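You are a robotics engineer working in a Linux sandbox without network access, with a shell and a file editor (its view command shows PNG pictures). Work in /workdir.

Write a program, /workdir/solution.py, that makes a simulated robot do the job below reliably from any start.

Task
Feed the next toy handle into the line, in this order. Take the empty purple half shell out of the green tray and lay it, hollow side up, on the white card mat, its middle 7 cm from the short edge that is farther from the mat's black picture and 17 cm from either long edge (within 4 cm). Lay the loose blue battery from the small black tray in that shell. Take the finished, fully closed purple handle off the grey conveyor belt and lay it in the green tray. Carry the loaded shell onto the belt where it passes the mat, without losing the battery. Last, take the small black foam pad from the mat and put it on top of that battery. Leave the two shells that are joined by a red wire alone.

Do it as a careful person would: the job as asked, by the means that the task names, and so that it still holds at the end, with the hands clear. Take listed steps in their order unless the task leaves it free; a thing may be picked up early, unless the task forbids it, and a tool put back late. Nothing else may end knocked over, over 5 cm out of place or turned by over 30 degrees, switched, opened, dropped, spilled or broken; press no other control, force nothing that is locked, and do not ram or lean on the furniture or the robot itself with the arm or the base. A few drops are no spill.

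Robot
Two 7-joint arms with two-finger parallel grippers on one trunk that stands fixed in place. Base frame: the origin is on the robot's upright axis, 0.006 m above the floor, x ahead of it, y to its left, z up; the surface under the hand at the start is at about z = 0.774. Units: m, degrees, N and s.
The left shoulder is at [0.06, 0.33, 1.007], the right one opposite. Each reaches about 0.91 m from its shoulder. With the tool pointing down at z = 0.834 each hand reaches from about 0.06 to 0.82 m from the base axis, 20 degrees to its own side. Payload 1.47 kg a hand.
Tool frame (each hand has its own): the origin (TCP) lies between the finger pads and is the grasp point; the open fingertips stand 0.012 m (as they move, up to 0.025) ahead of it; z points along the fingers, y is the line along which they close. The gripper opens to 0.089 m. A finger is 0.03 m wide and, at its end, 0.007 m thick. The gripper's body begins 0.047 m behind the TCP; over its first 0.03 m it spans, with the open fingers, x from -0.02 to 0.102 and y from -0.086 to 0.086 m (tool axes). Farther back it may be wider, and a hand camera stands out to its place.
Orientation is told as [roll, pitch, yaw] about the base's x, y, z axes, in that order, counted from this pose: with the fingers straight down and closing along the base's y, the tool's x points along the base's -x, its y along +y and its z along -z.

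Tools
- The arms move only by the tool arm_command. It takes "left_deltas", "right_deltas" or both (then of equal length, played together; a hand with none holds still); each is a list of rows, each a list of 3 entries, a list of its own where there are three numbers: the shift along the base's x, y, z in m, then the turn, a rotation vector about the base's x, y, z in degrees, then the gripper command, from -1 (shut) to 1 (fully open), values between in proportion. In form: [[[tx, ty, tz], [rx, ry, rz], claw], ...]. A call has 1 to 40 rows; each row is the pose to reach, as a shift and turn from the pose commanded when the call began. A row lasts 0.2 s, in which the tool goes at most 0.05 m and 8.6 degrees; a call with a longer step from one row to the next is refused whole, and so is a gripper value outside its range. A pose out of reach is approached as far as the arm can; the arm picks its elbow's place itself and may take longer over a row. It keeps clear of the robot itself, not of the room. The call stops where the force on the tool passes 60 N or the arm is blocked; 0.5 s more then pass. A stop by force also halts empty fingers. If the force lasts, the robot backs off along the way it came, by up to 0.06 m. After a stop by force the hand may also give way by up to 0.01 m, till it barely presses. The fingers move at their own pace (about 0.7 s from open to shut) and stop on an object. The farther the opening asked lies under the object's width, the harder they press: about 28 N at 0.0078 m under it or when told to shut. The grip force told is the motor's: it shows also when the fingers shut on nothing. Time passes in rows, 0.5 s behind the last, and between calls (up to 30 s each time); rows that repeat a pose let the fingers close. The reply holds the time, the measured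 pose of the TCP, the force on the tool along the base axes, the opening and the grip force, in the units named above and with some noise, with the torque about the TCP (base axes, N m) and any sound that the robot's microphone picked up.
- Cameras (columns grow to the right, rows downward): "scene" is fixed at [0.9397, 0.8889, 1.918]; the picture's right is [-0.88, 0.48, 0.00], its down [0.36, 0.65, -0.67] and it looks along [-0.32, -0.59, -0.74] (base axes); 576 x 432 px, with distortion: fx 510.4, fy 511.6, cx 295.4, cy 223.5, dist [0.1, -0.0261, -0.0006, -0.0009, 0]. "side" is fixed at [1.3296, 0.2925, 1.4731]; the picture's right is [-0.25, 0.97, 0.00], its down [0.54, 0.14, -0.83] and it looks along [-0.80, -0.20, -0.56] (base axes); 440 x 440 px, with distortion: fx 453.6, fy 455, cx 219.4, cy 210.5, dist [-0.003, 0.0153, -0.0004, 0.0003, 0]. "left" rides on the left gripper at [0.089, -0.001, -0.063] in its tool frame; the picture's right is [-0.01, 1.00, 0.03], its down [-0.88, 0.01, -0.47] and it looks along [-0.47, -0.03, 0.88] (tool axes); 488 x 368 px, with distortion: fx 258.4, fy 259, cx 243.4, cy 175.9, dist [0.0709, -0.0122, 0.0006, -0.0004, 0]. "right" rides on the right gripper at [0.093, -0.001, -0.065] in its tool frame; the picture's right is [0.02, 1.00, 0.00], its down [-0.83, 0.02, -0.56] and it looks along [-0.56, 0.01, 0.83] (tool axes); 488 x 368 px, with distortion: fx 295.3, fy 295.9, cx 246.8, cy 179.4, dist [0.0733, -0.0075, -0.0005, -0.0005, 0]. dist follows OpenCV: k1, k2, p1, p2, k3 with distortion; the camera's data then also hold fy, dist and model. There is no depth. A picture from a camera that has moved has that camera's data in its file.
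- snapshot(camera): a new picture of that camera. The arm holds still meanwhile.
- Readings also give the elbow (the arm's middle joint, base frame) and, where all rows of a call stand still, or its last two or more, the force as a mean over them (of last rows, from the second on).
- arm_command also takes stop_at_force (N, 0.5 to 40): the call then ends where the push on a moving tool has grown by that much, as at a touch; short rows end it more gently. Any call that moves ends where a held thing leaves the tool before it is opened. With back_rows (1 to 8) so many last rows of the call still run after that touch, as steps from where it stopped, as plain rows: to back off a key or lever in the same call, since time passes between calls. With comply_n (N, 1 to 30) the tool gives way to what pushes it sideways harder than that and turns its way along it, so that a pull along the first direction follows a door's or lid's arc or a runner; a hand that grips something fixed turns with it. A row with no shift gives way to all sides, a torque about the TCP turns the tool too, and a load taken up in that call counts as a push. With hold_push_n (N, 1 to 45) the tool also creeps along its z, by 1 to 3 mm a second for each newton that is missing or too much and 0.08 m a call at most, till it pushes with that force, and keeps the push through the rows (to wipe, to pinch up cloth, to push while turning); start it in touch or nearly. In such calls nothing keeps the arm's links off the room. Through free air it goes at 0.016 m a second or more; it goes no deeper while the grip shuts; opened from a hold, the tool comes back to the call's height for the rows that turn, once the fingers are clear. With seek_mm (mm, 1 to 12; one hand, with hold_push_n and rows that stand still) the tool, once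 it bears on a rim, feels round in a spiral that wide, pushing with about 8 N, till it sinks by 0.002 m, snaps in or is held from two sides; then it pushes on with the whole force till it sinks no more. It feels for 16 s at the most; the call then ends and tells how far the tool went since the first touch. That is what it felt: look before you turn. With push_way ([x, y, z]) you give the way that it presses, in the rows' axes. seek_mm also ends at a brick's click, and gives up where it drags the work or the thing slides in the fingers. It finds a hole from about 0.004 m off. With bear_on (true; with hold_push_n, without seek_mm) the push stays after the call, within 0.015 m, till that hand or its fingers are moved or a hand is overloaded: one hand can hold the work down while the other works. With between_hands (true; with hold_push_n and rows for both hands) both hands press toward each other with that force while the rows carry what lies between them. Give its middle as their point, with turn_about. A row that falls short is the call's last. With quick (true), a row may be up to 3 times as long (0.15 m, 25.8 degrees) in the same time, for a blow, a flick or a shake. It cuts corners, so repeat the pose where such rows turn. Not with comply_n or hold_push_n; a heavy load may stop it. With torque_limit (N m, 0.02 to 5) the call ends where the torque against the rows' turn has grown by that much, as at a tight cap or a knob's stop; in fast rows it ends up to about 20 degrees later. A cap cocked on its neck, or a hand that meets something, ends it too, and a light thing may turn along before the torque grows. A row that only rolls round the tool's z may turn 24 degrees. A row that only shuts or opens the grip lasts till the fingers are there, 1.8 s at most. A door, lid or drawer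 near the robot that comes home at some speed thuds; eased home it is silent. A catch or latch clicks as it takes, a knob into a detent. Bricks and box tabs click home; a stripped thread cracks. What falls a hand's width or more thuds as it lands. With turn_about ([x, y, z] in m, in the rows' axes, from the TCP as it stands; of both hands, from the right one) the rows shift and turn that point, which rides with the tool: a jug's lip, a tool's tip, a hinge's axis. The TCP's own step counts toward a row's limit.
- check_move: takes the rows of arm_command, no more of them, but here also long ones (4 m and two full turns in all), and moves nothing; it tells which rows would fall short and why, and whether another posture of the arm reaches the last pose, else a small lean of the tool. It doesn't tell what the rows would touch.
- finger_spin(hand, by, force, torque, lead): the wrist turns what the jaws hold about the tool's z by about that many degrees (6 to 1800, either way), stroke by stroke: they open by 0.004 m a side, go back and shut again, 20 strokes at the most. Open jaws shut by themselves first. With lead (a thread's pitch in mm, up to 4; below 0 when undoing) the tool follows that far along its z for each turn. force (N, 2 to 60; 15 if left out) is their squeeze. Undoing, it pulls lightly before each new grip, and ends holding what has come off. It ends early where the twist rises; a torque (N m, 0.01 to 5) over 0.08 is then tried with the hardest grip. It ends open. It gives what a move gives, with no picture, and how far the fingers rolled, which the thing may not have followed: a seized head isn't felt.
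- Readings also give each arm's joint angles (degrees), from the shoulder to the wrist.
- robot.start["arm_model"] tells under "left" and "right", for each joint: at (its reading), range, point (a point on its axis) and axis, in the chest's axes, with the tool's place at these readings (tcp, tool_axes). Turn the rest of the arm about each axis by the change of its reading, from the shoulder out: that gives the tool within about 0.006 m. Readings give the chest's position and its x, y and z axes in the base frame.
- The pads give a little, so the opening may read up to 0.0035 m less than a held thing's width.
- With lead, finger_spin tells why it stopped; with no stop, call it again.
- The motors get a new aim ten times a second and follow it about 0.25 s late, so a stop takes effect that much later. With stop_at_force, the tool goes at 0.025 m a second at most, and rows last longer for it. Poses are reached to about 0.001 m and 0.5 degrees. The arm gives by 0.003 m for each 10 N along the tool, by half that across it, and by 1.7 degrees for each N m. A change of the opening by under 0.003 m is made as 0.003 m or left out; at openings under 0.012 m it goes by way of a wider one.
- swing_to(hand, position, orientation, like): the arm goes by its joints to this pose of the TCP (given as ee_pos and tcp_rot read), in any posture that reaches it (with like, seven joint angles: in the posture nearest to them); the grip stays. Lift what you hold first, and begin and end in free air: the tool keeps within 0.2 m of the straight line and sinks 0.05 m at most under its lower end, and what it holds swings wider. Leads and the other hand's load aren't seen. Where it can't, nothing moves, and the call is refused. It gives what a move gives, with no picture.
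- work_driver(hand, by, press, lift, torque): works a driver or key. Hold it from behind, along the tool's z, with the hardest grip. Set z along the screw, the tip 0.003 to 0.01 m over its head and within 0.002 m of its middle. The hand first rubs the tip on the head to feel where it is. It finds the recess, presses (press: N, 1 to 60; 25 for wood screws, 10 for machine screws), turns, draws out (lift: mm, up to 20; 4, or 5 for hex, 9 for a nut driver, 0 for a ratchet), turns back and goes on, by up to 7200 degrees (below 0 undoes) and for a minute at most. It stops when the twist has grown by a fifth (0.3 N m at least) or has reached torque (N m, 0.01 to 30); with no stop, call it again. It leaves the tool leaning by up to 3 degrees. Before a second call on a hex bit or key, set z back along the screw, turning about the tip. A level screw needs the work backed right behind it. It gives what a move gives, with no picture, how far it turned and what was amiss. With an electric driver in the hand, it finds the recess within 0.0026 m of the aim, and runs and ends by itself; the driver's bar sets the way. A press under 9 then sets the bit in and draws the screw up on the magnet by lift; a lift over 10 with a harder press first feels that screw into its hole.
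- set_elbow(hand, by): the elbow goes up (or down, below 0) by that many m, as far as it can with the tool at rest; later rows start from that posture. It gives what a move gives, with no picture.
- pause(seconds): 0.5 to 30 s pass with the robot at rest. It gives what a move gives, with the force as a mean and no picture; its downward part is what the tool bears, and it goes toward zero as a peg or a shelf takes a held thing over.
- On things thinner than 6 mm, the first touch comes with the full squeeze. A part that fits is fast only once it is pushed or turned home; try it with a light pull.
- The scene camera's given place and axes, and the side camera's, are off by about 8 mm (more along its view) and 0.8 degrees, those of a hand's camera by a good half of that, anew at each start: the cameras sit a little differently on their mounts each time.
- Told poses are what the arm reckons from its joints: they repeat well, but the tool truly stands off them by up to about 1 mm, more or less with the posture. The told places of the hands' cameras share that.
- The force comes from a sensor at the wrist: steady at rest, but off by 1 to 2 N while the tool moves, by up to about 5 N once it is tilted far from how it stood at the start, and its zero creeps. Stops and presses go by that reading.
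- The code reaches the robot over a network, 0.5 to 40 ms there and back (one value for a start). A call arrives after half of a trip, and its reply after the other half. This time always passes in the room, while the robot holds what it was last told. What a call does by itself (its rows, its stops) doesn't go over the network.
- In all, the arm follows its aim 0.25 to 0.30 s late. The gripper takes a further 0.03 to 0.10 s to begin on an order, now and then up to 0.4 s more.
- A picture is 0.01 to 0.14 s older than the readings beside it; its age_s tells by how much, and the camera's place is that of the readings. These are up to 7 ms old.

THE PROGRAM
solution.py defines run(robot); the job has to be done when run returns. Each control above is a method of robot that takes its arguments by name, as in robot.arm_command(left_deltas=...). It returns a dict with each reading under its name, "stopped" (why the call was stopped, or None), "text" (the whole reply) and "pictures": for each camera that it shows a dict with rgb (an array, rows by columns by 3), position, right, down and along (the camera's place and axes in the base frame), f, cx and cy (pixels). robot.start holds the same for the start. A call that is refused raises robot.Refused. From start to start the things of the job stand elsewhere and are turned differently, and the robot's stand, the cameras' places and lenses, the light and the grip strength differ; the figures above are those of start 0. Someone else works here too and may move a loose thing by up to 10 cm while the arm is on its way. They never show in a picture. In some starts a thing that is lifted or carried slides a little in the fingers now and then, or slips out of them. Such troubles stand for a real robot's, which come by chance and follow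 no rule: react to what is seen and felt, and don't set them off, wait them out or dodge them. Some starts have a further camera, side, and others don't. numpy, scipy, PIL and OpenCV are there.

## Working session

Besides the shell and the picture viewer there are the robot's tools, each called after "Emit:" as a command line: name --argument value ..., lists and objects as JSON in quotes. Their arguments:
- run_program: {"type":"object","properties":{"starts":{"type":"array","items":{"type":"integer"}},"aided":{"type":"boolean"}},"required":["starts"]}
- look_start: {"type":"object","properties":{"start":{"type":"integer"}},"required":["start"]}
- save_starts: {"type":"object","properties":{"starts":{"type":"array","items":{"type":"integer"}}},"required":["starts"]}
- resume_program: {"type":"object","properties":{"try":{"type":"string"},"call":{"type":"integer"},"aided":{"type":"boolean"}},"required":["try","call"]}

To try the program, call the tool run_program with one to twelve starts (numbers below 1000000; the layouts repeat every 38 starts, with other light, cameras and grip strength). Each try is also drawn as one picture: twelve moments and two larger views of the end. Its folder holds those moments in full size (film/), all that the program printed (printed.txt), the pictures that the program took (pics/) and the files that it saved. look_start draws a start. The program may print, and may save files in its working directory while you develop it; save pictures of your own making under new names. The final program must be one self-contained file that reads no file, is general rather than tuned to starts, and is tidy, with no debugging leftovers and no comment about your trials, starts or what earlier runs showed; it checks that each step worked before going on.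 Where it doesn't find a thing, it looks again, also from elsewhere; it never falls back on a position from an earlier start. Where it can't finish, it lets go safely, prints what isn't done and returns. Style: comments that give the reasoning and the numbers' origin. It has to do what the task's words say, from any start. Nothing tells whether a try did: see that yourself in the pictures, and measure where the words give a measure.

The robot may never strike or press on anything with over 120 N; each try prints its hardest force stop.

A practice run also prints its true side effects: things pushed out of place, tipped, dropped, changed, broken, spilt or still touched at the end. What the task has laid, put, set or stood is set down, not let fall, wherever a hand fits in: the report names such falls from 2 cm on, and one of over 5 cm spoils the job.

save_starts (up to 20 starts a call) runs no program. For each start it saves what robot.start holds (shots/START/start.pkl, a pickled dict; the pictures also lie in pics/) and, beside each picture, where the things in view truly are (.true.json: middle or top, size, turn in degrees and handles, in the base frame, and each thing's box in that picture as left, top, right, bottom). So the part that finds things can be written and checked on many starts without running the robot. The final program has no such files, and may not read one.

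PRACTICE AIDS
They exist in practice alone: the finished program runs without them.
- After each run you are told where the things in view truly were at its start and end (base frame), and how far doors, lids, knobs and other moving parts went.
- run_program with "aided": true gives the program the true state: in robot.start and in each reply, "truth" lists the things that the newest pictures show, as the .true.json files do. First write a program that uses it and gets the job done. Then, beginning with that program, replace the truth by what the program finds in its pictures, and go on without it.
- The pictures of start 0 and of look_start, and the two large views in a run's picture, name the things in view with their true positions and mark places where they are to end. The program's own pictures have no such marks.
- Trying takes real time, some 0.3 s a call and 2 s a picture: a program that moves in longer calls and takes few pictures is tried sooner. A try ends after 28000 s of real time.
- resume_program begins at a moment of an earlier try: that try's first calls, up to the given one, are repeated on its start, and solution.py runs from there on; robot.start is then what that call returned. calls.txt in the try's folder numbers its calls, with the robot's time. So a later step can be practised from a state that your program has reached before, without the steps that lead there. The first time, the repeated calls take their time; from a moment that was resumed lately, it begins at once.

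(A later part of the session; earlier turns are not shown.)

```bash
cd /workdir && wc -l dev/p1.py dev/p2.py dev/p3.py && cat dev/mk && cat dev/p1.py
```

```text
  371 dev/p1.py
  175 dev/p2.py
  613 dev/p3.py
 1159 total
#!/bin/bash
cd /workdir; cat dev/p1.py dev/p2.py dev/p3.py > dev/sol.py
cp dev/sol.py solution.py; for f in "$@"; do cat dev/$f.py >> solution.py; done; python3 -m py_compile solution.py && wc -l dev/sol.py
"""Feed the next toy handle into the line.

Every step is the same loop: see where things are, move one of them, see whether it lies as asked,
and if not go round again. So a thing that was moved or has slipped needs no code of its own.

Things are found by colour and shape: a plan view of a picture is searched for the footprint, then
the outline of a simple solid model is fitted to the picture's edges. The program knows the sizes
of the parts and of the robot; all places and heights come from the cameras and from touch.

Units: m, degrees, N. A pose is a 4 x 4 matrix in the base frame.
"""
from itertools import product

import cv2
import numpy as np
from scipy.spatial.transform import Rotation

# --------------------------------------------------------------------------------------- geometry

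UP = np.array([0.0, 0.0, 1.0])


def frame(at=(0, 0, 0), yaw=0, pitch=0, roll=0):
    pose = np.eye(4)
    pose[:3, :3] = Rotation.from_euler("ZYX", [yaw, pitch, roll], degrees=True).as_matrix()
    pose[:3, 3] = at
    return pose


def angles(pose):
    """Yaw, pitch and roll, as frame() takes them."""
    return Rotation.from_matrix(pose[:3, :3]).as_euler("ZYX", degrees=True)


def yaw_of(pose):
    return np.degrees(np.arctan2(pose[1, 0], pose[0, 0]))


def origin(pose):
    return pose[:3, 3]


def out_of(pose, points):
    """Points given in the pose's own frame, told in the base frame."""
    return np.asarray(points) @ pose[:3, :3].T + origin(pose)


def into(pose, points):
    """Points given in the base frame, told in the pose's own frame."""
    return (np.asarray(points) - origin(pose)) @ pose[:3, :3]


def shifted(pose, by):
    pose = pose.copy()
    pose[:3, 3] += by
    return pose


def apart(a, b):
    """Level distance between two poses."""
    return np.linalg.norm((origin(a) - origin(b))[:2])


def wrap(angle, period=360):
    return (angle + period / 2) % period - period / 2


def box(xs, ys, zs):
    return np.array(list(product(xs, ys, zs)), float)


def lathe(profile, first=0, last=360):
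    """Points of a body turned about x, from (x, radius) pairs; 180 to 360 is its lower half."""
    turns = np.radians(np.arange(first, last + 1, 15))
    return np.array([(x, r * np.cos(a), r * np.sin(a)) for x, r in profile for a in turns])


# ---------------------------------------------------------------------------------------- colours
# Each gives, for every pixel of a view, a value over 0 where it has that colour; +-1 is sure.
# They use log ratios to the green channel, which the exposure hardly changes. Typical ratios
# (blue, red): purple plastic (0.65, 0), battery sleeve (0.6, -0.7), green tray (-1.5, -0.4),
# bench (-0.25, -0.35), belt (0.1, -0.1), mat (0, 0). The borders lie about half way between.

def purple(view):
    """Includes blue, so that a battery is no hole in the shell that it lies in."""
    return (view.blue - 0.32) / 0.2


def blue(view):
    return np.minimum((view.blue - 0.2) / 0.2, (-0.3 - view.red) / 0.2)


def green(view):
    return (-0.65 - view.blue) / 0.3


def white(view):
    return (view.light + 0.3) / 0.2


def black(view):
    """Dark and without a hue."""
    return np.minimum((-0.5 - view.light) / 0.3, (0.22 - np.hypot(view.blue, view.red)) / 0.12)


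def dark(view):
    return (-0.7 - view.light) / 0.5


# ----------------------------------------------------------------------------------------- things

class Thing:
    """A solid model (convex pieces; x along its length, z up) and where it was last seen."""

    def __init__(self, name, pieces, colour, rest=0.0, period=180, pitch=0.0):
        self.name, self.pieces, self.colour = name, pieces, colour
        self.rest = rest        # height of its origin over what it lies on
        self.period = period    # turn after which it looks the same
        self.pitch = pitch      # how it slopes when it lies on level ground
        self.length, self.width, self.height = np.ptp(np.vstack(pieces), axis=0)
        self.walls = None       # of a tray: points on the inside of its walls
        self.pose = None

    def solid(self, pose=None):
        return [out_of(self.pose if pose is None else pose, piece) for piece in self.pieces]


# Shell and handle share one profile, 175 mm long: tapering body, collar and neck (at +x).
BODY = [(-0.0875, 0.010), (-0.082, 0.013), (0.045, 0.0187)]
COLLAR = [(0.045, 0.017), (0.0575, 0.017)]
NECK = [(0.0575, 0.0127), (0.0875, 0.0127)]
TAPER = -2.5    # pitch at which they lie on the tapering body
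BAY = 0.012     # middle of the battery bay along the shell


def shell_model():
    # The neck is made of strips because one looks through its open end.
    neck = [lathe(NECK, first, first + 45) for first in range(180, 360, 45)]
    return Thing("shell", [lathe(BODY, 180), lathe(COLLAR, 180)] + neck, purple, 0.0168, 360, TAPER)


def handle_model():
    return Thing("handle", [lathe(BODY), lathe(COLLAR), lathe(NECK)], purple, 0.0168, 360, TAPER)


def battery_model():
    # An AA cell, 14 x 50 mm. Only the upper part of the sleeve is modelled, as strips, so that
    # the outline runs where the blue meets the bare end cap.
    end = [(0.0238, 0.007), (0.025, 0.0058), (0.025, 0.0046)]
    sleeve = end + [(-x, r) for x, r in end]
    return Thing("battery", [lathe(sleeve, a, a + 30) for a in range(-30, 210, 30)], blue, 0.007)


def pad_model():
    return Thing("pad", [box((-0.0175, 0.0175), (-0.0072, 0.0072), (-0.005, 0.005))], black, 0.005)


def tray_model(name, floor, rim, height, colour):
    """floor and rim are inner half lengths and half widths; the rim is 3 mm wide."""
    floor, rim = np.r_[floor, -height], np.r_[rim, 0]
    corners = [box((-x, x), (-y, y), (z,)) for x, y, z in (floor, rim + (0.003, 0.003, 0))]
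    tray = Thing(name, [np.vstack(corners)], colour, height)
    side = np.linspace(-1, 1, 40)
    ring = np.vstack([box(side, (-1, 1), (1,)), box((-1, 1), side, (1,))])
    tray.walls = np.vstack([ring * corner for corner in np.linspace(floor, rim, 5)])
    return tray


def mat_model():
    """The white part of the 0.52 x 0.34 mat: four strips round the black picture (at +x)."""
    strips = [((-0.26, 0.031), (-0.17, 0.17)), ((0.237, 0.26), (-0.17, 0.17)),
              ((-0.26, 0.26), (-0.17, -0.068)), ((-0.26, 0.26), (0.068, 0.17))]
    return Thing("mat", [box(xs, ys, (0,)) for xs, ys in strips], white, 0.0, 360)


# ----------------------------------------------------------------------------------------- seeing

class View:
    """One picture, freed of lens distortion and colour cast, with its camera's pose."""

    def __init__(self, picture, mount_error=np.eye(4), cast=1.0):
        rgb = np.asarray(picture["rgb"], np.float32)
        self.focal = np.array([picture["f"], picture.get("fy", picture["f"])])
        self.centre = np.array([picture["cx"], picture["cy"]])
        lens = np.vstack([np.c_[np.diag(self.focal), self.centre], UP])
        source = cv2.initUndistortRectifyMap(lens, np.array(picture.get("dist", np.zeros(5))),
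                                             None, lens, rgb.shape[1::-1], cv2.CV_32FC1)
        self.hidden = (cv2.remap(np.ones(rgb.shape[:2]), *source, cv2.INTER_LINEAR) < 0.99)
        rgb = cv2.remap(rgb, *source, cv2.INTER_LINEAR, borderMode=cv2.BORDER_REPLICATE)
        self.rgb = (cv2.GaussianBlur(rgb, (0, 0), 0.6) / cast).astype(np.float32)
        logs = np.log(self.rgb + 12)    # the 12 keeps the grain of dark pixels from being a hue
        self.red, self.blue = logs[..., 0] - logs[..., 1], logs[..., 2] - logs[..., 1]
        self.light = logs.mean(axis=2) - np.float32(np.percentile(logs.mean(axis=2), 93))
        axes = np.transpose([picture["right"], picture["down"], picture["along"]])
        told = frame(picture["position"], *Rotation.from_matrix(axes).as_euler("ZYX", degrees=True))
        self.pose = told @ mount_error

    def project(self, points):
        seen = into(self.pose, points)
        return seen[..., :2] / np.maximum(seen[..., 2:], 0.005) * self.focal + self.centre

    def cover(self, solid, grow=0):
        """Mask of the pixels that a solid covers."""
        mask = np.zeros(self.hidden.shape, np.uint8)
        for piece in solid:
            corners = np.round(self.project(piece) * 16).astype(np.int32)
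            cv2.fillConvexPoly(mask, cv2.convexHull(corners), 1, shift=4)
        return cv2.dilate(mask, np.ones((2 * grow + 1, 2 * grow + 1), np.uint8)) > 0

    def plan(self, values, middle, cell, cells):
        """Pixel values laid out on the level plane through middle; 0 where it isn't seen."""
        steps = np.arange(-cells, cells + 1) * cell
        points = middle + np.stack(np.meshgrid(steps, steps, [0.0]), axis=-1)[:, :, 0]
        return sample(values * ~self.hidden, self.project(points))

    def outline(self, solid):
        """Points every 2.5 px along the visible outline of a solid, and its outward normals."""
        points, normals = [], []
        for piece in solid:
            ring = piece[cv2.convexHull(self.project(piece).astype(np.float32),
                                        returnPoints=False)[:, 0]]
            ahead = np.roll(ring, -1, axis=0)
            sides = self.project(ahead) - self.project(ring)
            lengths = np.linalg.norm(sides, axis=1) + 1e-9
            marks = np.r_[0, np.cumsum(np.minimum(lengths, 600))]
            part, side = np.modf(np.interp(np.arange(0, marks[-1], 2.5), marks, range(len(marks))))
            side = side.astype(int) % len(ring)
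            points.append(ring[side] + part[:, None] * (ahead - ring)[side])
            normals.append((sides[:, ::-1] * (1, -1) / lengths[:, None])[side])
        points, normals = np.vstack(points), np.vstack(normals)
        pixels = self.project(points)[None]
        free = sample(~(self.hidden | self.cover(solid)), pixels + 2.5 * normals)[0] > 0.99
        free &= sample(~self.hidden, pixels - 2.5 * normals)[0] > 0.99
        return points[free], normals[free]

    def edges(self, colour, points, normals, span):
        """For each outline point the sharpest edge within span px along its normal at which the
        colour ends, and how sure that is (0 to 1)."""
        steps = np.arange(-span - 3, span + 3.1, 0.5)
        lines = self.project(points)[:, None] + steps[:, None] * normals[:, None]
        rgb, inside = sample(self.rgb, lines), sample(np.clip(colour(self), -1, 1), lines)
        seen = sample(~self.hidden, lines) > 0.99
        sharp = np.linalg.norm(rgb[:, 7:-3] - rgb[:, 3:-7], axis=2)
        sure = np.clip(inside[:, :-10] - inside[:, 10:], 0, 1) * (seen[:, :-10] & seen[:, 10:])
        rows, best = np.arange(len(points)), np.argmax((sharp * sure)[:, 1:-1], axis=1) + 1
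        before, peak, after = (sharp[rows, best + k] for k in (-1, 0, 1))
        vertex = np.clip((after - before) / np.maximum(4 * peak - 2 * before - 2 * after, 1e-6), -1, 1)
        return lines[rows, best + 5] + 0.5 * vertex[:, None] * normals, sure[rows, best]


def sample(image, pixels):
    return cv2.remap(image.astype(np.float32), np.clip(pixels, -9, 9999).astype(np.float32), None,
                     cv2.INTER_LINEAR)


def fit(thing, pose, views, leeway, spans=(12, 6, 3, 2)):
    """Fit the thing's outline to the edges in the views, looking for them within ever smaller
    spans (px). leeway tells how far each of x, y, z, yaw, pitch and roll may well be off the given
    pose; a seventh unknown takes up the blur that makes every outline a little wide or narrow.
    Returns the pose and the share of the visible outline that lies on an edge."""
    def posed(step):
        change = step[:6] * leeway
        return pose @ frame(change[:3], *change[3:])

    def misses(step):
        return np.concatenate([((view.project(out_of(posed(step), own)) - edge) * normals).sum(1)
                               for view, own, normals, edge, _ in marks]) + 0.4 * step[6]

    step = np.zeros(7)
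    for span in spans:
        marks = []
        for view in views:
            points, normals = view.outline(thing.solid(posed(step)))
            if len(points) >= 8:
                marks.append((view, into(posed(step), points), normals,
                              *view.edges(thing.colour, points, normals, span)))
        if not marks:
            return pose, 0.0
        sure = np.concatenate([mark[-1] for mark in marks])
        for _ in range(4):
            # Gauss-Newton with Cauchy weights. Neighbouring points err alike, so all of them
            # together count as 40 measurements, each good to a quarter of the span.
            miss = misses(step)
            slopes = np.array([misses(step + 0.01 * unit) - miss for unit in np.eye(7)]) / 0.01
            weighted = slopes * sure / (1 + (3 * miss / span) ** 2) * 40 / len(miss) / (span / 4) ** 2
            step -= np.linalg.solve(weighted @ slopes.T + np.eye(7), weighted @ miss + step)
    return posed(step), np.mean((np.abs(misses(step)) < 1.8) & (sure > 0.4))


def peaks(values, spacing):
    """The three highest peaks of a square map, each with its place in cells from the middle."""
    values, middle = values.copy(), len(values) // 2
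    for _ in range(3):
        _, value, _, (column, row) = cv2.minMaxLoc(values)
        yield value, np.array([column - middle, row - middle, 0])
        cv2.circle(values, (column, row), spacing, 0, -1)


def search(thing, view, middle, radius):
    """Where the thing's footprint best matches its colour on the level plane within radius of
    middle. Returns up to three (match, pose), best first: 1 is a footprint full of that colour
    with none of it around, 0 a plain area."""
    cell = min(thing.width / 10, 0.008)
    border = max(2, round(0.2 * thing.width / cell))
    half = int(np.hypot(thing.length, thing.width) / 2 / cell) + border + 2
    cells = int(radius / cell)
    plan = view.plan(np.clip(thing.colour(view) + 1, 0, 2) / 2, middle, cell, cells + half)
    best, best_yaw = np.zeros((2, 2 * cells + 1, 2 * cells + 1), np.float32)
    for yaw in range(0, thing.period, 5):
        foot = np.zeros((2 * half + 1, 2 * half + 1), np.uint8)
        for piece in thing.solid(frame(yaw=yaw)):
            corners = np.round((piece[:, :2] / cell + half) * 16).astype(np.int32)
            cv2.fillConvexPoly(foot, cv2.convexHull(corners), 1, shift=4)
        around = (cv2.distanceTransform(1 - foot, cv2.DIST_L2, 3) <= border) & (foot == 0)
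        stamp = foot / foot.sum() - around / around.sum()
        match = cv2.matchTemplate(plan, stamp.astype(np.float32), cv2.TM_CCORR)
        best_yaw[match > best] = yaw
        best = np.maximum(best, match)
    return [(match, frame(middle + cell * at, best_yaw[at[1] + cells, at[0] + cells]))
            for match, at in peaks(best, int(thing.length / 2 / cell))]


def faint_edges(view, middle, cell, cells):
    """Plan view with three layers: sharp changes of brightness along y and along x (1 is a clear
    edge), and how plain and dark it is (0 to 1)."""
    light = cv2.GaussianBlur(view.plan(view.light, middle, cell, cells), (0, 0), 0.6)
    grey = view.plan(np.hypot(view.blue, view.red) < 0.3, middle, cell, cells)
    slope = np.array(np.gradient(light))
    sharp = np.array(np.gradient(light - cv2.GaussianBlur(light, (0, 0), 2)))   # no soft shadows
    # Left out are the picture's coloured lines and the echoes that flank a sharpened edge.
    real = cv2.erode(grey, np.ones((3, 3))) * ((sharp * slope).sum(0) > (slope ** 2).sum(0) / 4)
    sharp *= real * np.minimum(1, np.hypot(*slope) / (np.hypot(*sharp) + 1e-6))
    # From one millimetre to the next, brightness changes by under 1 % within a face and by 3 %
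    # or more across an edge.
    plain = np.clip(1.5 - np.hypot(*slope) / 0.02, 0, 1) * (light < -0.6) * grey
    return np.dstack([*sharp / 0.03, plain]).astype(np.float32)


def search_block(thing, views, middle, radius):
    """Like search(), for the pad, whose colour is that of the black picture under it. It is told
    by its top: a plain dark rectangle with a faint but sharp edge on all four sides. Printed
    shapes lie lower, so they don't show at the same place in views from different sides."""
    cell = 0.001
    cells = int((radius + thing.length) / cell)
    found = []
    for roll, width, height in ((0, thing.width, thing.height), (90, thing.height, thing.width)):
        centre = middle + (height / 2 - thing.rest) * UP
        plans = [faint_edges(view, centre + height / 2 * UP, cell, cells) for view in views]
        long, wide = int(thing.length / 2 / cell), round(width / 2 / cell)
        for yaw in range(0, 180, 5):
            turn = cv2.getRotationMatrix2D((cells, cells), yaw, 1)
            cos, sin = turn[0, :2]
            cues = []
            for plan in plans:
                y, x, plain = cv2.split(cv2.warpAffine(plan, turn, plan.shape[:2]))
                ends = np.abs(cv2.blur(np.clip(cos * x + sin * y, -1, 1), (1, 2 * wide - 1)))
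                sides = np.abs(cv2.blur(np.clip(cos * y - sin * x, -1, 1), (2 * long - 1, 1)))
                cues.append([cv2.dilate(ends, np.ones((1, 3))), cv2.dilate(sides, np.ones((3, 1))),
                             cv2.blur(plain, (2 * long - 5, 2 * wide - 5))])
            ends, sides, plain = np.mean(cues, axis=0)
            edges = [np.roll(ends, -long, 1), np.roll(ends, long, 1),
                     np.roll(sides, -wide, 0), np.roll(sides, wide, 0)]
            match = (np.prod(np.add(edges, 0.03), axis=0) ** 0.25 - 0.03) * plain ** 2
            match *= 0.85 if roll else 1    # the narrow face is more often mimicked by print
            found += [(value, frame(centre, yaw) @ frame(cell * at, roll=roll))
                      for value, at in peaks(match, long)]
    best = []
    for match, pose in sorted(found, key=lambda one: -one[0]):
        if len(best) < 3 and all(apart(pose, other) > thing.width for _, other in best):
            best.append((match, pose))
    return best
```

```bash
cd /workdir && cat dev/p2.py
```

```text
# ------------------------------------------------------------------------------------------ hands
# A hand's pose has its origin at the TCP, x toward the hand camera, y along the closing line and
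# z back along the fingers. So frame(at, yaw) is a hand that points straight down.

OPEN = 0.089
TOUCH = 3       # N; over the 1 to 2 N by which the reading is off while the tool moves
HOUSING = [box((-0.020, 0.102), (-0.086, 0.086), (0.047, 0.077)),
           box((-0.045, 0.115), (-0.075, 0.075), (0.077, 0.120)),
           box((-0.055, 0.055), (-0.055, 0.055), (0.120, 0.250))]


class Mishap(Exception):
    """Something went otherwise than planned; the step starts over with a fresh look."""


def fingertip(width):
    """How far the fingertips stand ahead of the TCP. The fingers swing on 55 mm links, which
    gives the stated 0.012 when open and 0.025 when nearly shut."""
    return np.sqrt(0.055 ** 2 - (width / 2 - 0.009) ** 2) - 0.030


def fingers(width):
    """Both fingers as boxes: pad plates, their backings, the knuckles."""
    tip, face = -fingertip(width), width / 2
    pieces = [box((-0.015, 0.015), (face, face + 0.0073), (tip + 0.001, tip + 0.040)),
              box((-0.0074, 0.0074), (face, face + 0.014), (tip + 0.011, tip + 0.045)),
              box((-0.018, 0.018), (face, face + 0.023), (tip + 0.039, tip + 0.070)),
              box((-0.018, 0.018), (face, face + 0.033), (tip + 0.050, tip + 0.070))]
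    return [piece * (1, side, 1) for piece in pieces for side in (-1, 1)]


def tips_at(at, yaw, lean, width):
    """Hand pose with the middle of the pads over at and the fingers' lowest corner at its height.
    A lean raises the camera and draws the wrist back, which lengthens the reach."""
    slant = 0.015 * np.sin(np.radians(lean))    # the pads are 30 mm square
    return frame(at, yaw) @ frame((slant, 0, abs(slant)), 0, -lean) @ frame(fingertip(width) * UP)


def room(pose, width, points):
    """Distance from the gripper, with the space between its jaws, to the nearest of the points."""
    own, parts = into(pose, points), fingers(width)
    pieces = [np.vstack(pair) for pair in zip(parts[::2], parts[1::2])] + HOUSING
    return min(np.maximum(piece.min(0) - own, own - piece.max(0)).max(axis=1).min()
               for piece in pieces)


class Hand:
    def __init__(self, robot, name):
        side = 1 if name == "left" else -1
        self.robot, self.name = robot, name
        self.shoulder = np.array([0.06, 0.33 * side, 1.007])
        self.home = frame(self.shoulder + (0.22, 0.32 * side, 0.04))    # out of the other's way
        self.ready = frame(self.shoulder + (0.44, 0, 0.04))             # the upper arm is upright
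        self.note(robot.start)
        self.aim, self.opening = self.pose, self.width
        # The last joint tells which way round the wrist is wound; the arms are mirror images.
        self.heading = self.unwound(self.pose, side * self.joints[6])
        self.mount_error, self.cast = np.eye(4), 1.0
        self.load = None    # the thing held
        self.sits = None    # its pose in the hand's frame
        self.shunned = []   # poses that the arm turned out not to get to
        self.mount = np.linalg.inv(self.pose) @ self.see().pose

    def note(self, reply):
        roll, pitch, yaw = reply[self.name + "_tcp_rot"]
        self.pose = frame(reply[self.name + "_ee_pos"], yaw, pitch, roll) @ frame(yaw=180)
        self.width = reply[self.name + "_width"]
        self.squeeze = reply[self.name + "_finger_force"]
        self.joints = reply[self.name + "_joint angles"]

    def holds(self):
        """Empty fingers either meet, or rest at the opening asked without any force."""
        return self.width > 0.002 and self.squeeze > 0.45

    def wound(self):
        """Where the upper arm passes the upright, the first and third joints may wind against each
        other by half a turn, which leaves the first one near its end at 175 degrees."""
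        return abs(self.joints[0]) > 120 or abs(self.joints[2]) > 90

    def wrist(self, pose):
        return out_of(pose, 0.247 * UP) - self.shoulder

    def unwound(self, pose, twist=0):
        """The pose's yaw, give or take full turns, nearest to that twist against the arm."""
        x, y, _ = self.wrist(pose)
        straight = np.degrees(np.arctan2(y, x)) + twist
        return straight + wrap(yaw_of(pose) - straight)

    def reaches(self, pose):
        """From the arm's link lengths: the wrist's pivot is 0.247 behind the TCP and 0.076 beside
        the tool's axis, and can be 0.16 to 0.64 from the shoulder. Margins are kept to that, to
        the first joint's axis, and to the end of the last joint, where the elbow would swing."""
        wrist = self.wrist(pose)
        x, y, z = wrist @ pose[:3, :3]
        stretch = np.hypot(np.hypot(x, y) - 0.076, z)
        return (0.19 < stretch < 0.627 and np.hypot(*wrist[:2]) > 0.19 and wrist[0] > 0.12
                and origin(pose)[0] > 0.2 and abs(np.degrees(np.arctan2(y, x))) < 130
                and all(np.linalg.norm(wrist - self.wrist(bad)) > 0.02 for bad in self.shunned))

    def send(self, poses, **options):
        claw = min(2 * self.opening / OPEN - 1, 1.0)
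        rows = [[(origin(pose) - origin(self.aim)).tolist(),
                 Rotation.from_matrix(pose[:3, :3] @ self.aim[:3, :3].T)
                 .as_rotvec(degrees=True).tolist(), claw] for pose in poses]
        # The last row is repeated because the arm follows its aim late.
        reply = self.robot.arm_command(**{self.name + "_deltas": rows + rows[-1:]}, **options)
        self.note(reply)
        arrived = (not reply["stopped"]
                   and np.linalg.norm(origin(self.pose) - origin(poses[-1])) < 0.005)
        self.aim = poses[-1] if arrived else self.pose
        self.heading += wrap(yaw_of(self.aim) - self.heading)
        if self.load and not self.holds():
            lost, self.load = self.load, None
            lost.pose = self.pose
            raise Mishap(f"the {lost.name} slipped out of the fingers")
        return arrived

    def move(self, goal, speed=0.2, touch=None):
        """Go straight to the goal. With touch, stop at that force; tells whether it got there."""
        options = {"stop_at_force": touch} if touch else {}
        first = np.r_[origin(self.aim), self.heading, angles(self.aim)[1:]]
        way = np.r_[origin(goal), self.unwound(goal), angles(goal)[1:]] - first
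        # A row lasts 0.2 s and may turn 8.6 degrees; 20 rows keep a call under half a turn.
        count = int(max(np.linalg.norm(way[:3]) / (0.2 * speed), np.abs(way[3:]).sum() / 8)) + 1
        rows = [frame(row[:3], *row[3:]) for row in np.linspace(first, first + way, count + 1)[1:]]
        arrived = all(self.send(rows[k:k + 20], **options) for k in range(0, count, 20))
        if not arrived and not touch:
            if not self.wound():
                self.shunned.append(goal)
            raise Mishap(f"the {self.name} arm was held up")
        return arrived

    def unwind(self):
        """Swing to the ready pose in the plain posture, with the whole arm in one upright plane."""
        self.note(self.robot.swing_to(hand=self.name, position=origin(self.ready).tolist(),
                                      orientation=[0, 0, 180], like=[0, 0, 0, 100, 0, 80, 0]))
        arrived = np.abs(self.pose - self.ready).max() < 0.015
        self.aim = self.ready if arrived else self.pose
        self.heading = yaw_of(self.aim)

    def rise(self, by, speed=0.1):
        self.move(shifted(self.aim, by * UP), speed)

    def grip(self, opening):
        if abs(opening - self.opening) > 0.001:
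            self.opening = opening
            self.send([self.aim])

    def see(self):
        picture = self.robot.snapshot(camera=self.name)["pictures"][self.name]
        view = View(picture, self.mount_error, self.cast)
        view.hidden |= view.cover([out_of(self.pose, piece) for piece in fingers(self.width)], 3)
        if self.load:
            # A load may slide along the pads; every picture tells where it sits now.
            pose, share = fit(self.load, self.pose @ self.sits, [view],
                              np.array([0.004, 0.0003, 0.0003, 0.3, 1, 0.1]), (24, 12, 6, 3, 2))
            if share > 0.6 and self.load.name == "battery":
                self.sits = np.linalg.inv(self.pose) @ pose
            view.hidden |= view.cover([np.vstack(self.load.solid(self.pose @ self.sits))], 8)
        return view

    def calibrate(self):
        """The camera's told place is some 4 mm and 0.5 degrees off, too much for the battery bay.
        Over the white mat, the outline of the hand's own fingertips shows by how much, and the
        mat itself shows the colour cast. Tells whether the outline was found."""
        view = View(self.robot.snapshot(camera=self.name)["pictures"][self.name])
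        ends = [np.minimum(piece, (1, 1, 0.025 - fingertip(self.width)))
                for piece in fingers(self.width)[:4]]
        tips = Thing("fingertips", [into(view.pose, out_of(self.pose, end)) for end in ends], dark)
        seen, share = fit(tips, view.pose, [view], np.repeat([0.004, 0.45], 3), (28, 16, 8, 4, 2, 2))
        paper = np.median(view.rgb[view.light > -0.15], axis=0)
        self.mount_error, self.cast = np.linalg.inv(seen) @ view.pose, paper / paper.mean()
        return share > 0.55
```

```bash
cd /workdir && head -330 dev/p3.py
```

```text
# -------------------------------------------------------------------------------------------- job

SHELL_SPOT = (-0.26 + 0.07, 0, 0)   # in the mat's frame: 7 cm from the edge away from the picture
MAT_EDGE = 0.17                     # from the mat's middle line to a long edge
TRAVEL = 0.11   # TCP over the bench: tips and load then clear the tray wall and the wire rest
CARRY = 0.07    # the same over mat and belt, where nothing stands higher than the hammer (0.034)
HOVER = 0.045   # over a grasp, where the camera sees all of the thing between the fingers
TRIES = 7


class Grip:
    """How a thing is taken: openings to come down, hold and let go with, and the hand poses to
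    choose from, best first, in a level frame on the ground under the thing."""

    def __init__(self, width, wide, hold, loose, shifts=(0,), leans=(0, 12, -10, 20, 30), skews=(0,),
                 height=0.0027):
        self.width, self.wide, self.hold, self.loose = width, wide, hold, loose
        choices = sorted(product(shifts, leans, skews, (0, 180)),
                         key=lambda c: 1.2 * shifts.index(c[0]) + leans.index(c[1]) + abs(c[2]) / 5)
        # The tips stop 2.7 mm over the ground: clear of it, yet under the battery's widest line.
        # Skewed jaws swing the thing into line as they close, so it is then held without skew.
        self.poses = [[tips_at((shift, 0, height), flip + turn, lean, width) for turn in (skew, 0)]
                      for shift, lean, skew, flip in choices]


class Job:
    def __init__(self, robot):
        self.robot = robot
        self.hands = [Hand(robot, "left"), Hand(robot, "right")]     # the one at work comes first
        self.level = self.belt_level = 0.774    # as told, until they are measured
        self.mat, self.pad = mat_model(), pad_model()
        self.shell, self.handle, self.battery = shell_model(), handle_model(), battery_model()
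        self.tray = tray_model("green tray", (0.117, 0.077), (0.123, 0.083), 0.043, green)
        self.dish = tray_model("black tray", (0.055, 0.0235), (0.0605, 0.029), 0.016, black)
        self.wired = np.zeros((0, 3))   # points of the two shells that are to be left alone
        self.belt_spot = None
        self.settled = False
        self.grips = {
            self.shell: Grip(0.036, 0.052, 0, 0.046, (0.005, -0.015, 0.025)),
            # 21 mm just fits into the black tray; 17 mm frees the cell inside the shell's rim.
            self.battery: Grip(0.014, 0.021, 0, 0.017),
            self.handle: Grip(0.035, 0.070, 0, 0.050, (0, -0.02, -0.04),
                              (0, 15, -10, 25, 35, 43, 50), (0, -15, 15, -30, 30)),
            # The foam is squeezed just so far that the motor's force shows it is there.
            self.pad: Grip(0.014, 0.040, 0.008, 0.024)}

    # ---- where things are

    def ground(self, pose):
        """The level frame on the ground under a pose."""
        on_belt = self.mat.pose is not None and self.beyond_mat(pose) > 0
        return frame((*origin(pose)[:2], self.belt_level if on_belt else self.level), yaw_of(pose))

    def belt_frame(self):
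        """At the middle of the mat's far long edge, with x out onto the belt that passes there."""
        side = -np.sign(into(self.mat.pose, (0, 0, self.level))[1])
        return self.mat.pose @ frame((0, side * MAT_EDGE, 0), side * 90)

    def beyond_mat(self, pose):
        return into(self.belt_frame(), origin(pose))[0]

    def inside(self, tray, pose):
        if tray.pose is None:
            return False
        x, y, _ = np.abs(into(tray.pose, origin(pose)))
        return x < tray.length / 2 and y < tray.width / 2

    def others(self, thing):
        """Points of the purple things that must not be taken for this thing, nor touched."""
        points = [self.wired]
        for other in (self.shell, self.handle):
            if other.pose is not None and thing.colour is purple and other is not thing:
                points.append(out_of(other.pose, box(np.linspace(-0.085, 0.085, 18),
                                                     (-0.015, 0, 0.015), (0, 0.015))))
        return np.vstack(points)

    def may_be(self, thing, pose):
        """Whether something that looks like the thing can be it, going by where it is."""
        spine = out_of(pose, box(np.linspace(-0.4, 0.4, 9) * thing.length, (0,), (0,)))
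        gaps = np.linalg.norm((spine[:, None] - self.others(thing))[..., :2], axis=2)
        if thing.colour in (purple, blue) and np.mean((gaps < 0.007).any(axis=1)) > 0.4:
            return False
        return thing is not self.handle or thing.pose is not None or self.beyond_mat(pose) > 0

    def obstacles(self, thing):
        """Points that the gripper must stay clear of while it handles the thing."""
        # Each arm's foot is a column 0.14 thick; its shoulder stands out farther.
        column = lathe([(z, 0.07 if z < 0.19 else 0.11) for z in np.arange(0, 0.3, 0.03)])[:, ::-1]
        feet = [column + (*hand.shoulder[:2], self.level) for hand in self.hands]
        walls = [out_of(tray.pose, tray.walls) for tray in (self.tray, self.dish) if tray.pose is not None]
        return np.vstack([self.others(thing)] + feet + walls)

    # ---- getting about

    def clear(self, hand, height=TRAVEL):
        """Straight up to the height at which the hand can travel."""
        missing = self.level + height - origin(hand.aim)[2]
        if missing > 0.005:
            hand.rise(missing)

    def park(self, hand):
        if apart(hand.aim, hand.home) > 0.01:
            self.clear(hand)
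            # Up and in first, so that the way out passes well over the control box.
            hand.move(frame((hand.shoulder[0] + 0.36, (origin(hand.aim)[1] + hand.shoulder[1]) / 2,
                             origin(hand.home)[2])))
            hand.move(hand.home)

    def travel(self, hand, goal, speed):
        """Up, across and down to a pose in free air; a short way is gone straight."""
        if apart(hand.aim, goal) > 0.02 or abs(hand.unwound(goal) - hand.heading) > 15:
            low = hand.load and all(self.beyond_mat(end) > 0 or self.inside(self.mat, end)
                                    or self.inside(self.dish, end) for end in (hand.aim, goal))
            height = CARRY if low else TRAVEL
            self.clear(hand, height)
            over = self.level + height - origin(goal)[2]
            if over > 0.005:
                hand.move(shifted(goal, over * UP), speed)
        hand.move(goal, speed)

    def straighten(self, hand):
        self.travel(hand, hand.ready, 0.2)
        hand.unwind()

    def go(self, hand, goal, speed=0.2):
        """Travel, with the other arm out of the way, and so that an empty hand gets there in a
        posture from which it can go on."""
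        if hand is not self.hands[0]:
            self.park(self.hands[0])
            self.hands.reverse()
        if apart(hand.aim, hand.home) < 0.01:
            hand.unwind()
        self.travel(hand, goal, speed)
        if hand.wound() and not hand.load:
            self.straighten(hand)
            self.travel(hand, goal, speed)

    # ---- looking

    def look(self, at, distance, turn=0):
        """A hand camera's view of the ground at a pose, if it can be along the pose's x (plus
        turn). None if no hand gets there."""
        spot = origin(self.ground(at))
        choices = []
        for rank, hand in enumerate(self.hands[:1] if self.hands[0].load else self.hands):
            for yaw, lean in product(range(0, 360, 15), (0, 15, 30, 45)):
                pose = frame((0, 0, 0), yaw_of(at) + turn + yaw, -lean)
                # The spot goes a little over the picture's middle, away from the fingers.
                pose = shifted(pose, spot - out_of(pose @ hand.mount, (0, -0.1 * distance, distance)))
                if hand.reaches(pose):
                    effort = (40 * rank + abs(wrap(yaw, 180)) + lean / 2
                              + abs(hand.unwound(pose) - hand.heading) / 20)
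                    choices.append((effort, hand, pose))
        if not choices:
            return None
        _, hand, pose = min(choices, key=lambda choice: choice[0])
        self.go(hand, pose)
        if not hand.load:
            hand.grip(OPEN)
        return hand.see()

    def fixed_views(self):
        for name in ("scene", "side"):
            if name in self.robot.start["pictures"]:
                yield View(self.robot.snapshot(camera=name)["pictures"][name])

    def wide_views(self, near, radius, distance):
        """Ever more views of an area."""
        if radius > 0.45:   # more than a hand camera takes in
            yield from self.fixed_views()
        for x, y in ((0, 0), (0, -0.2), (0, 0.2), (0.2, 0), (-0.15, 0)):
            view = self.look(frame(origin(near) + (x, y, 0)), distance)
            if view:
                yield view
        if not self.hands[0].load:
            self.park(self.hands[0])
        yield from self.fixed_views()

    def guesses(self, thing, view, near, radius):
        """Poses within the radius at which the thing may lie, best first."""
        middle = out_of(self.ground(near), thing.rest * UP)
        found = (search_block(thing, [view], middle, radius) if thing is self.pad
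                 else search(thing, view, middle, radius))
        if thing.pose is not None:  # of two alike, the one nearer to where it was
            found.sort(key=lambda one: 3 * apart(one[1], near) - one[0])
        poses = [self.ground(pose) @ frame(thing.rest * UP, 0, thing.pitch)
                 for match, pose in found if match > 0.28]
        return [pose for pose in poses if self.may_be(thing, pose)]

    def spot(self, thing, view, near, radius):
        """Look for the thing in one view and note its pose. Tells whether it is there."""
        lying = np.array([0.01, 0.01, 0.0003, 10, 0.2, 0.5])
        askew = np.array([0.01, 0.01, 0.006, 10, 4, 4])     # propped on something, or level unknown
        for guess in self.guesses(thing, view, near, radius):
            # The footprint may not tell the ends apart; the outline does.
            ways = [guess, frame(origin(guess), yaw_of(guess) + 180, thing.pitch)]
            share = 0
            for leeway, way in product((lying, askew), ways[:thing.period // 180]):
                other, other_share = fit(thing, way, [view], leeway)
                if other_share >= share:
                    pose, share = other, other_share
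                if share > 0.75:
                    break
            if share > 0.55:
                thing.pose = pose
                return True
        return False

    def spot_pad(self, view, near, radius):
        """Like spot(). A second view, from the side, sorts out printed look-alikes."""
        views = [view, self.look(near, 0.2, 90) or view]
        middle = out_of(self.ground(near), self.pad.rest * UP)
        match, pose = search_block(self.pad, views, middle, radius)[0]
        if match > 0.33:
            self.pad.pose = pose
        return match > 0.33

    def still_there(self, thing, view):
        """Whether a closer view shows the thing where it was; if so, its pose is refined."""
        if thing is self.pad:
            match, pose = search_block(thing, [view], origin(thing.pose), 0.005)[0]
            return match > 0.2 and apart(pose, thing.pose) < 0.006
        pose, share = fit(thing, thing.pose, [view], np.array([0.0004, 0.002, 0.0003, 2, 0.2, 0.5]), (8, 4, 3))
        if share > 0.5:
            thing.pose = pose
        return share > 0.5

    def find(self, thing, near=None, radius=0.35, turn=0):
        """Look for the thing where it was, then ever more widely round there (or round near, the
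        first time). Returns a close view of it."""
        def places():
            if thing.pose is not None:
                yield middle
            for wide in self.wide_views(middle, radius, min(0.25 + thing.length, 0.4)):
                yield from self.guesses(thing, wide, middle, radius)

        middle = near if thing.pose is None else thing.pose
        for place in places():
            for _ in range(3):
                view = self.look(place, 0.19 + thing.length / 2, turn)
                if not view or not (self.spot_pad(view, place, 0.13) if thing is self.pad
                                    else self.spot(thing, view, place, 0.13)):
                    break
                if apart(thing.pose, place) < 0.06:
                    return view
                place = thing.pose
        raise Mishap(f"the {thing.name} is nowhere to be seen")

    def feel_level(self, hand, spot, lean=0):
        """Height of the ground at a free spot, by touching it with shut fingers."""
        tips = spot @ tips_at((0, 0, 0), 0, lean, 0)
        self.go(hand, shifted(tips, 0.025 * UP))
        hand.grip(0)
        if hand.move(shifted(tips, -0.02 * UP), 0.012, TOUCH):
            raise Mishap("no ground was felt where it was seen")
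        level = (origin(spot) + origin(hand.pose) - origin(tips))[2]
        hand.rise(0.02)
        return level

    # ---- taking and laying down

    def possible(self, thing, hand, pose, opening):
        return (hand.reaches(pose) and hand.reaches(shifted(pose, (TRAVEL - 0.025) * UP))
                and room(pose, opening, self.obstacles(thing)) > 0.0015)

    def plan(self, thing, start, goals, grip=None):
        """The best hand, grasp (as taken, as held) and goal for bringing the thing from the
        ground frame start to one of the ground frames goals; None if there is none."""
        grip = grip or self.grips[thing]
        for (taken, held), hand in product(grip.poses, self.hands):
            if self.possible(thing, hand, start @ taken, grip.wide):
                for goal in goals:
                    if self.possible(thing, hand, goal @ held, grip.loose):
                        return hand, taken, held, goal
        return None

    def both_ways(self, goals, thing):
        """Each goal either way round, the smaller turn first."""
        return [pose for goal in goals
                for pose in sorted((goal, goal @ frame(yaw=180)),
                                   key=lambda way: abs(wrap(yaw_of(way) - yaw_of(thing.pose))))]

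    def hover(self, thing, hand, taken):
        """Go just over the grasp and see that the thing is still there; returns the grasp,
        brought up to date."""
        self.go(hand, shifted(self.ground(thing.pose) @ taken, HOVER * UP))
        hand.grip(OPEN)
        if not self.still_there(thing, hand.see()):
            raise Mishap(f"the {thing.name} was moved")
        return self.ground(thing.pose) @ taken

    def take(self, thing, hand, taken, held):
        grip, grasp = self.grips[thing], self.hover(thing, hand, taken)
        hand.grip(grip.wide)
        hand.move(shifted(grasp, 0.9 * HOVER * UP))
        if not hand.move(grasp, 0.025, TOUCH):
            hand.rise(0.002)    # it may lie on something; the opening will tell
        hand.grip(grip.hold)
        if not hand.holds() or (grip.hold == 0 and abs(hand.width / grip.width - 1) > 0.16):
            hand.grip(grip.wide)
            raise Mishap(f"the fingers didn't close on the {thing.name}")
        hand.load, hand.sits = thing, np.linalg.inv(held) @ frame(thing.rest * UP, 0, thing.pitch)

    def let_go(self, hand):
        thing, hand.load = hand.load, None
        hand.grip(self.grips[thing].loose)
        hand.rise(0.03, 0.04)

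    def lay(self, hand, held, goal):
        """Lower the load at the goal until it is felt to bear, and let go."""
        thing, pose = hand.load, goal @ held
        self.go(hand, shifted(pose, 0.02 * UP), 0.15)
        hand.move(shifted(pose, -0.007 * UP), 0.012, TOUCH)
        thing.pose = goal
        self.let_go(hand)

    def bring(self, thing, goals):
        """Take the thing toward one of the goals; returns hand, grasp as held and goal with the
        thing still in the hand. Where no one grasp does for both ends, the goal is a free place
        on the way, from which the next round goes on."""
        start, goals = self.ground(thing.pose), self.both_ways(goals, thing)
        plan = self.plan(thing, start, goals)
        if not plan:
            belt = self.belt_frame()
            along = into(belt, origin(goals[0]))[1]
            stops = [self.ground(belt @ frame((0.12, along + shift, 0), yaw))
                     for shift in (0.15, 0.05, 0.25) for yaw in (0, 20, -20, 40, 60)]
            plan = self.plan(thing, start, [stop for stop in self.both_ways(stops, thing)
```

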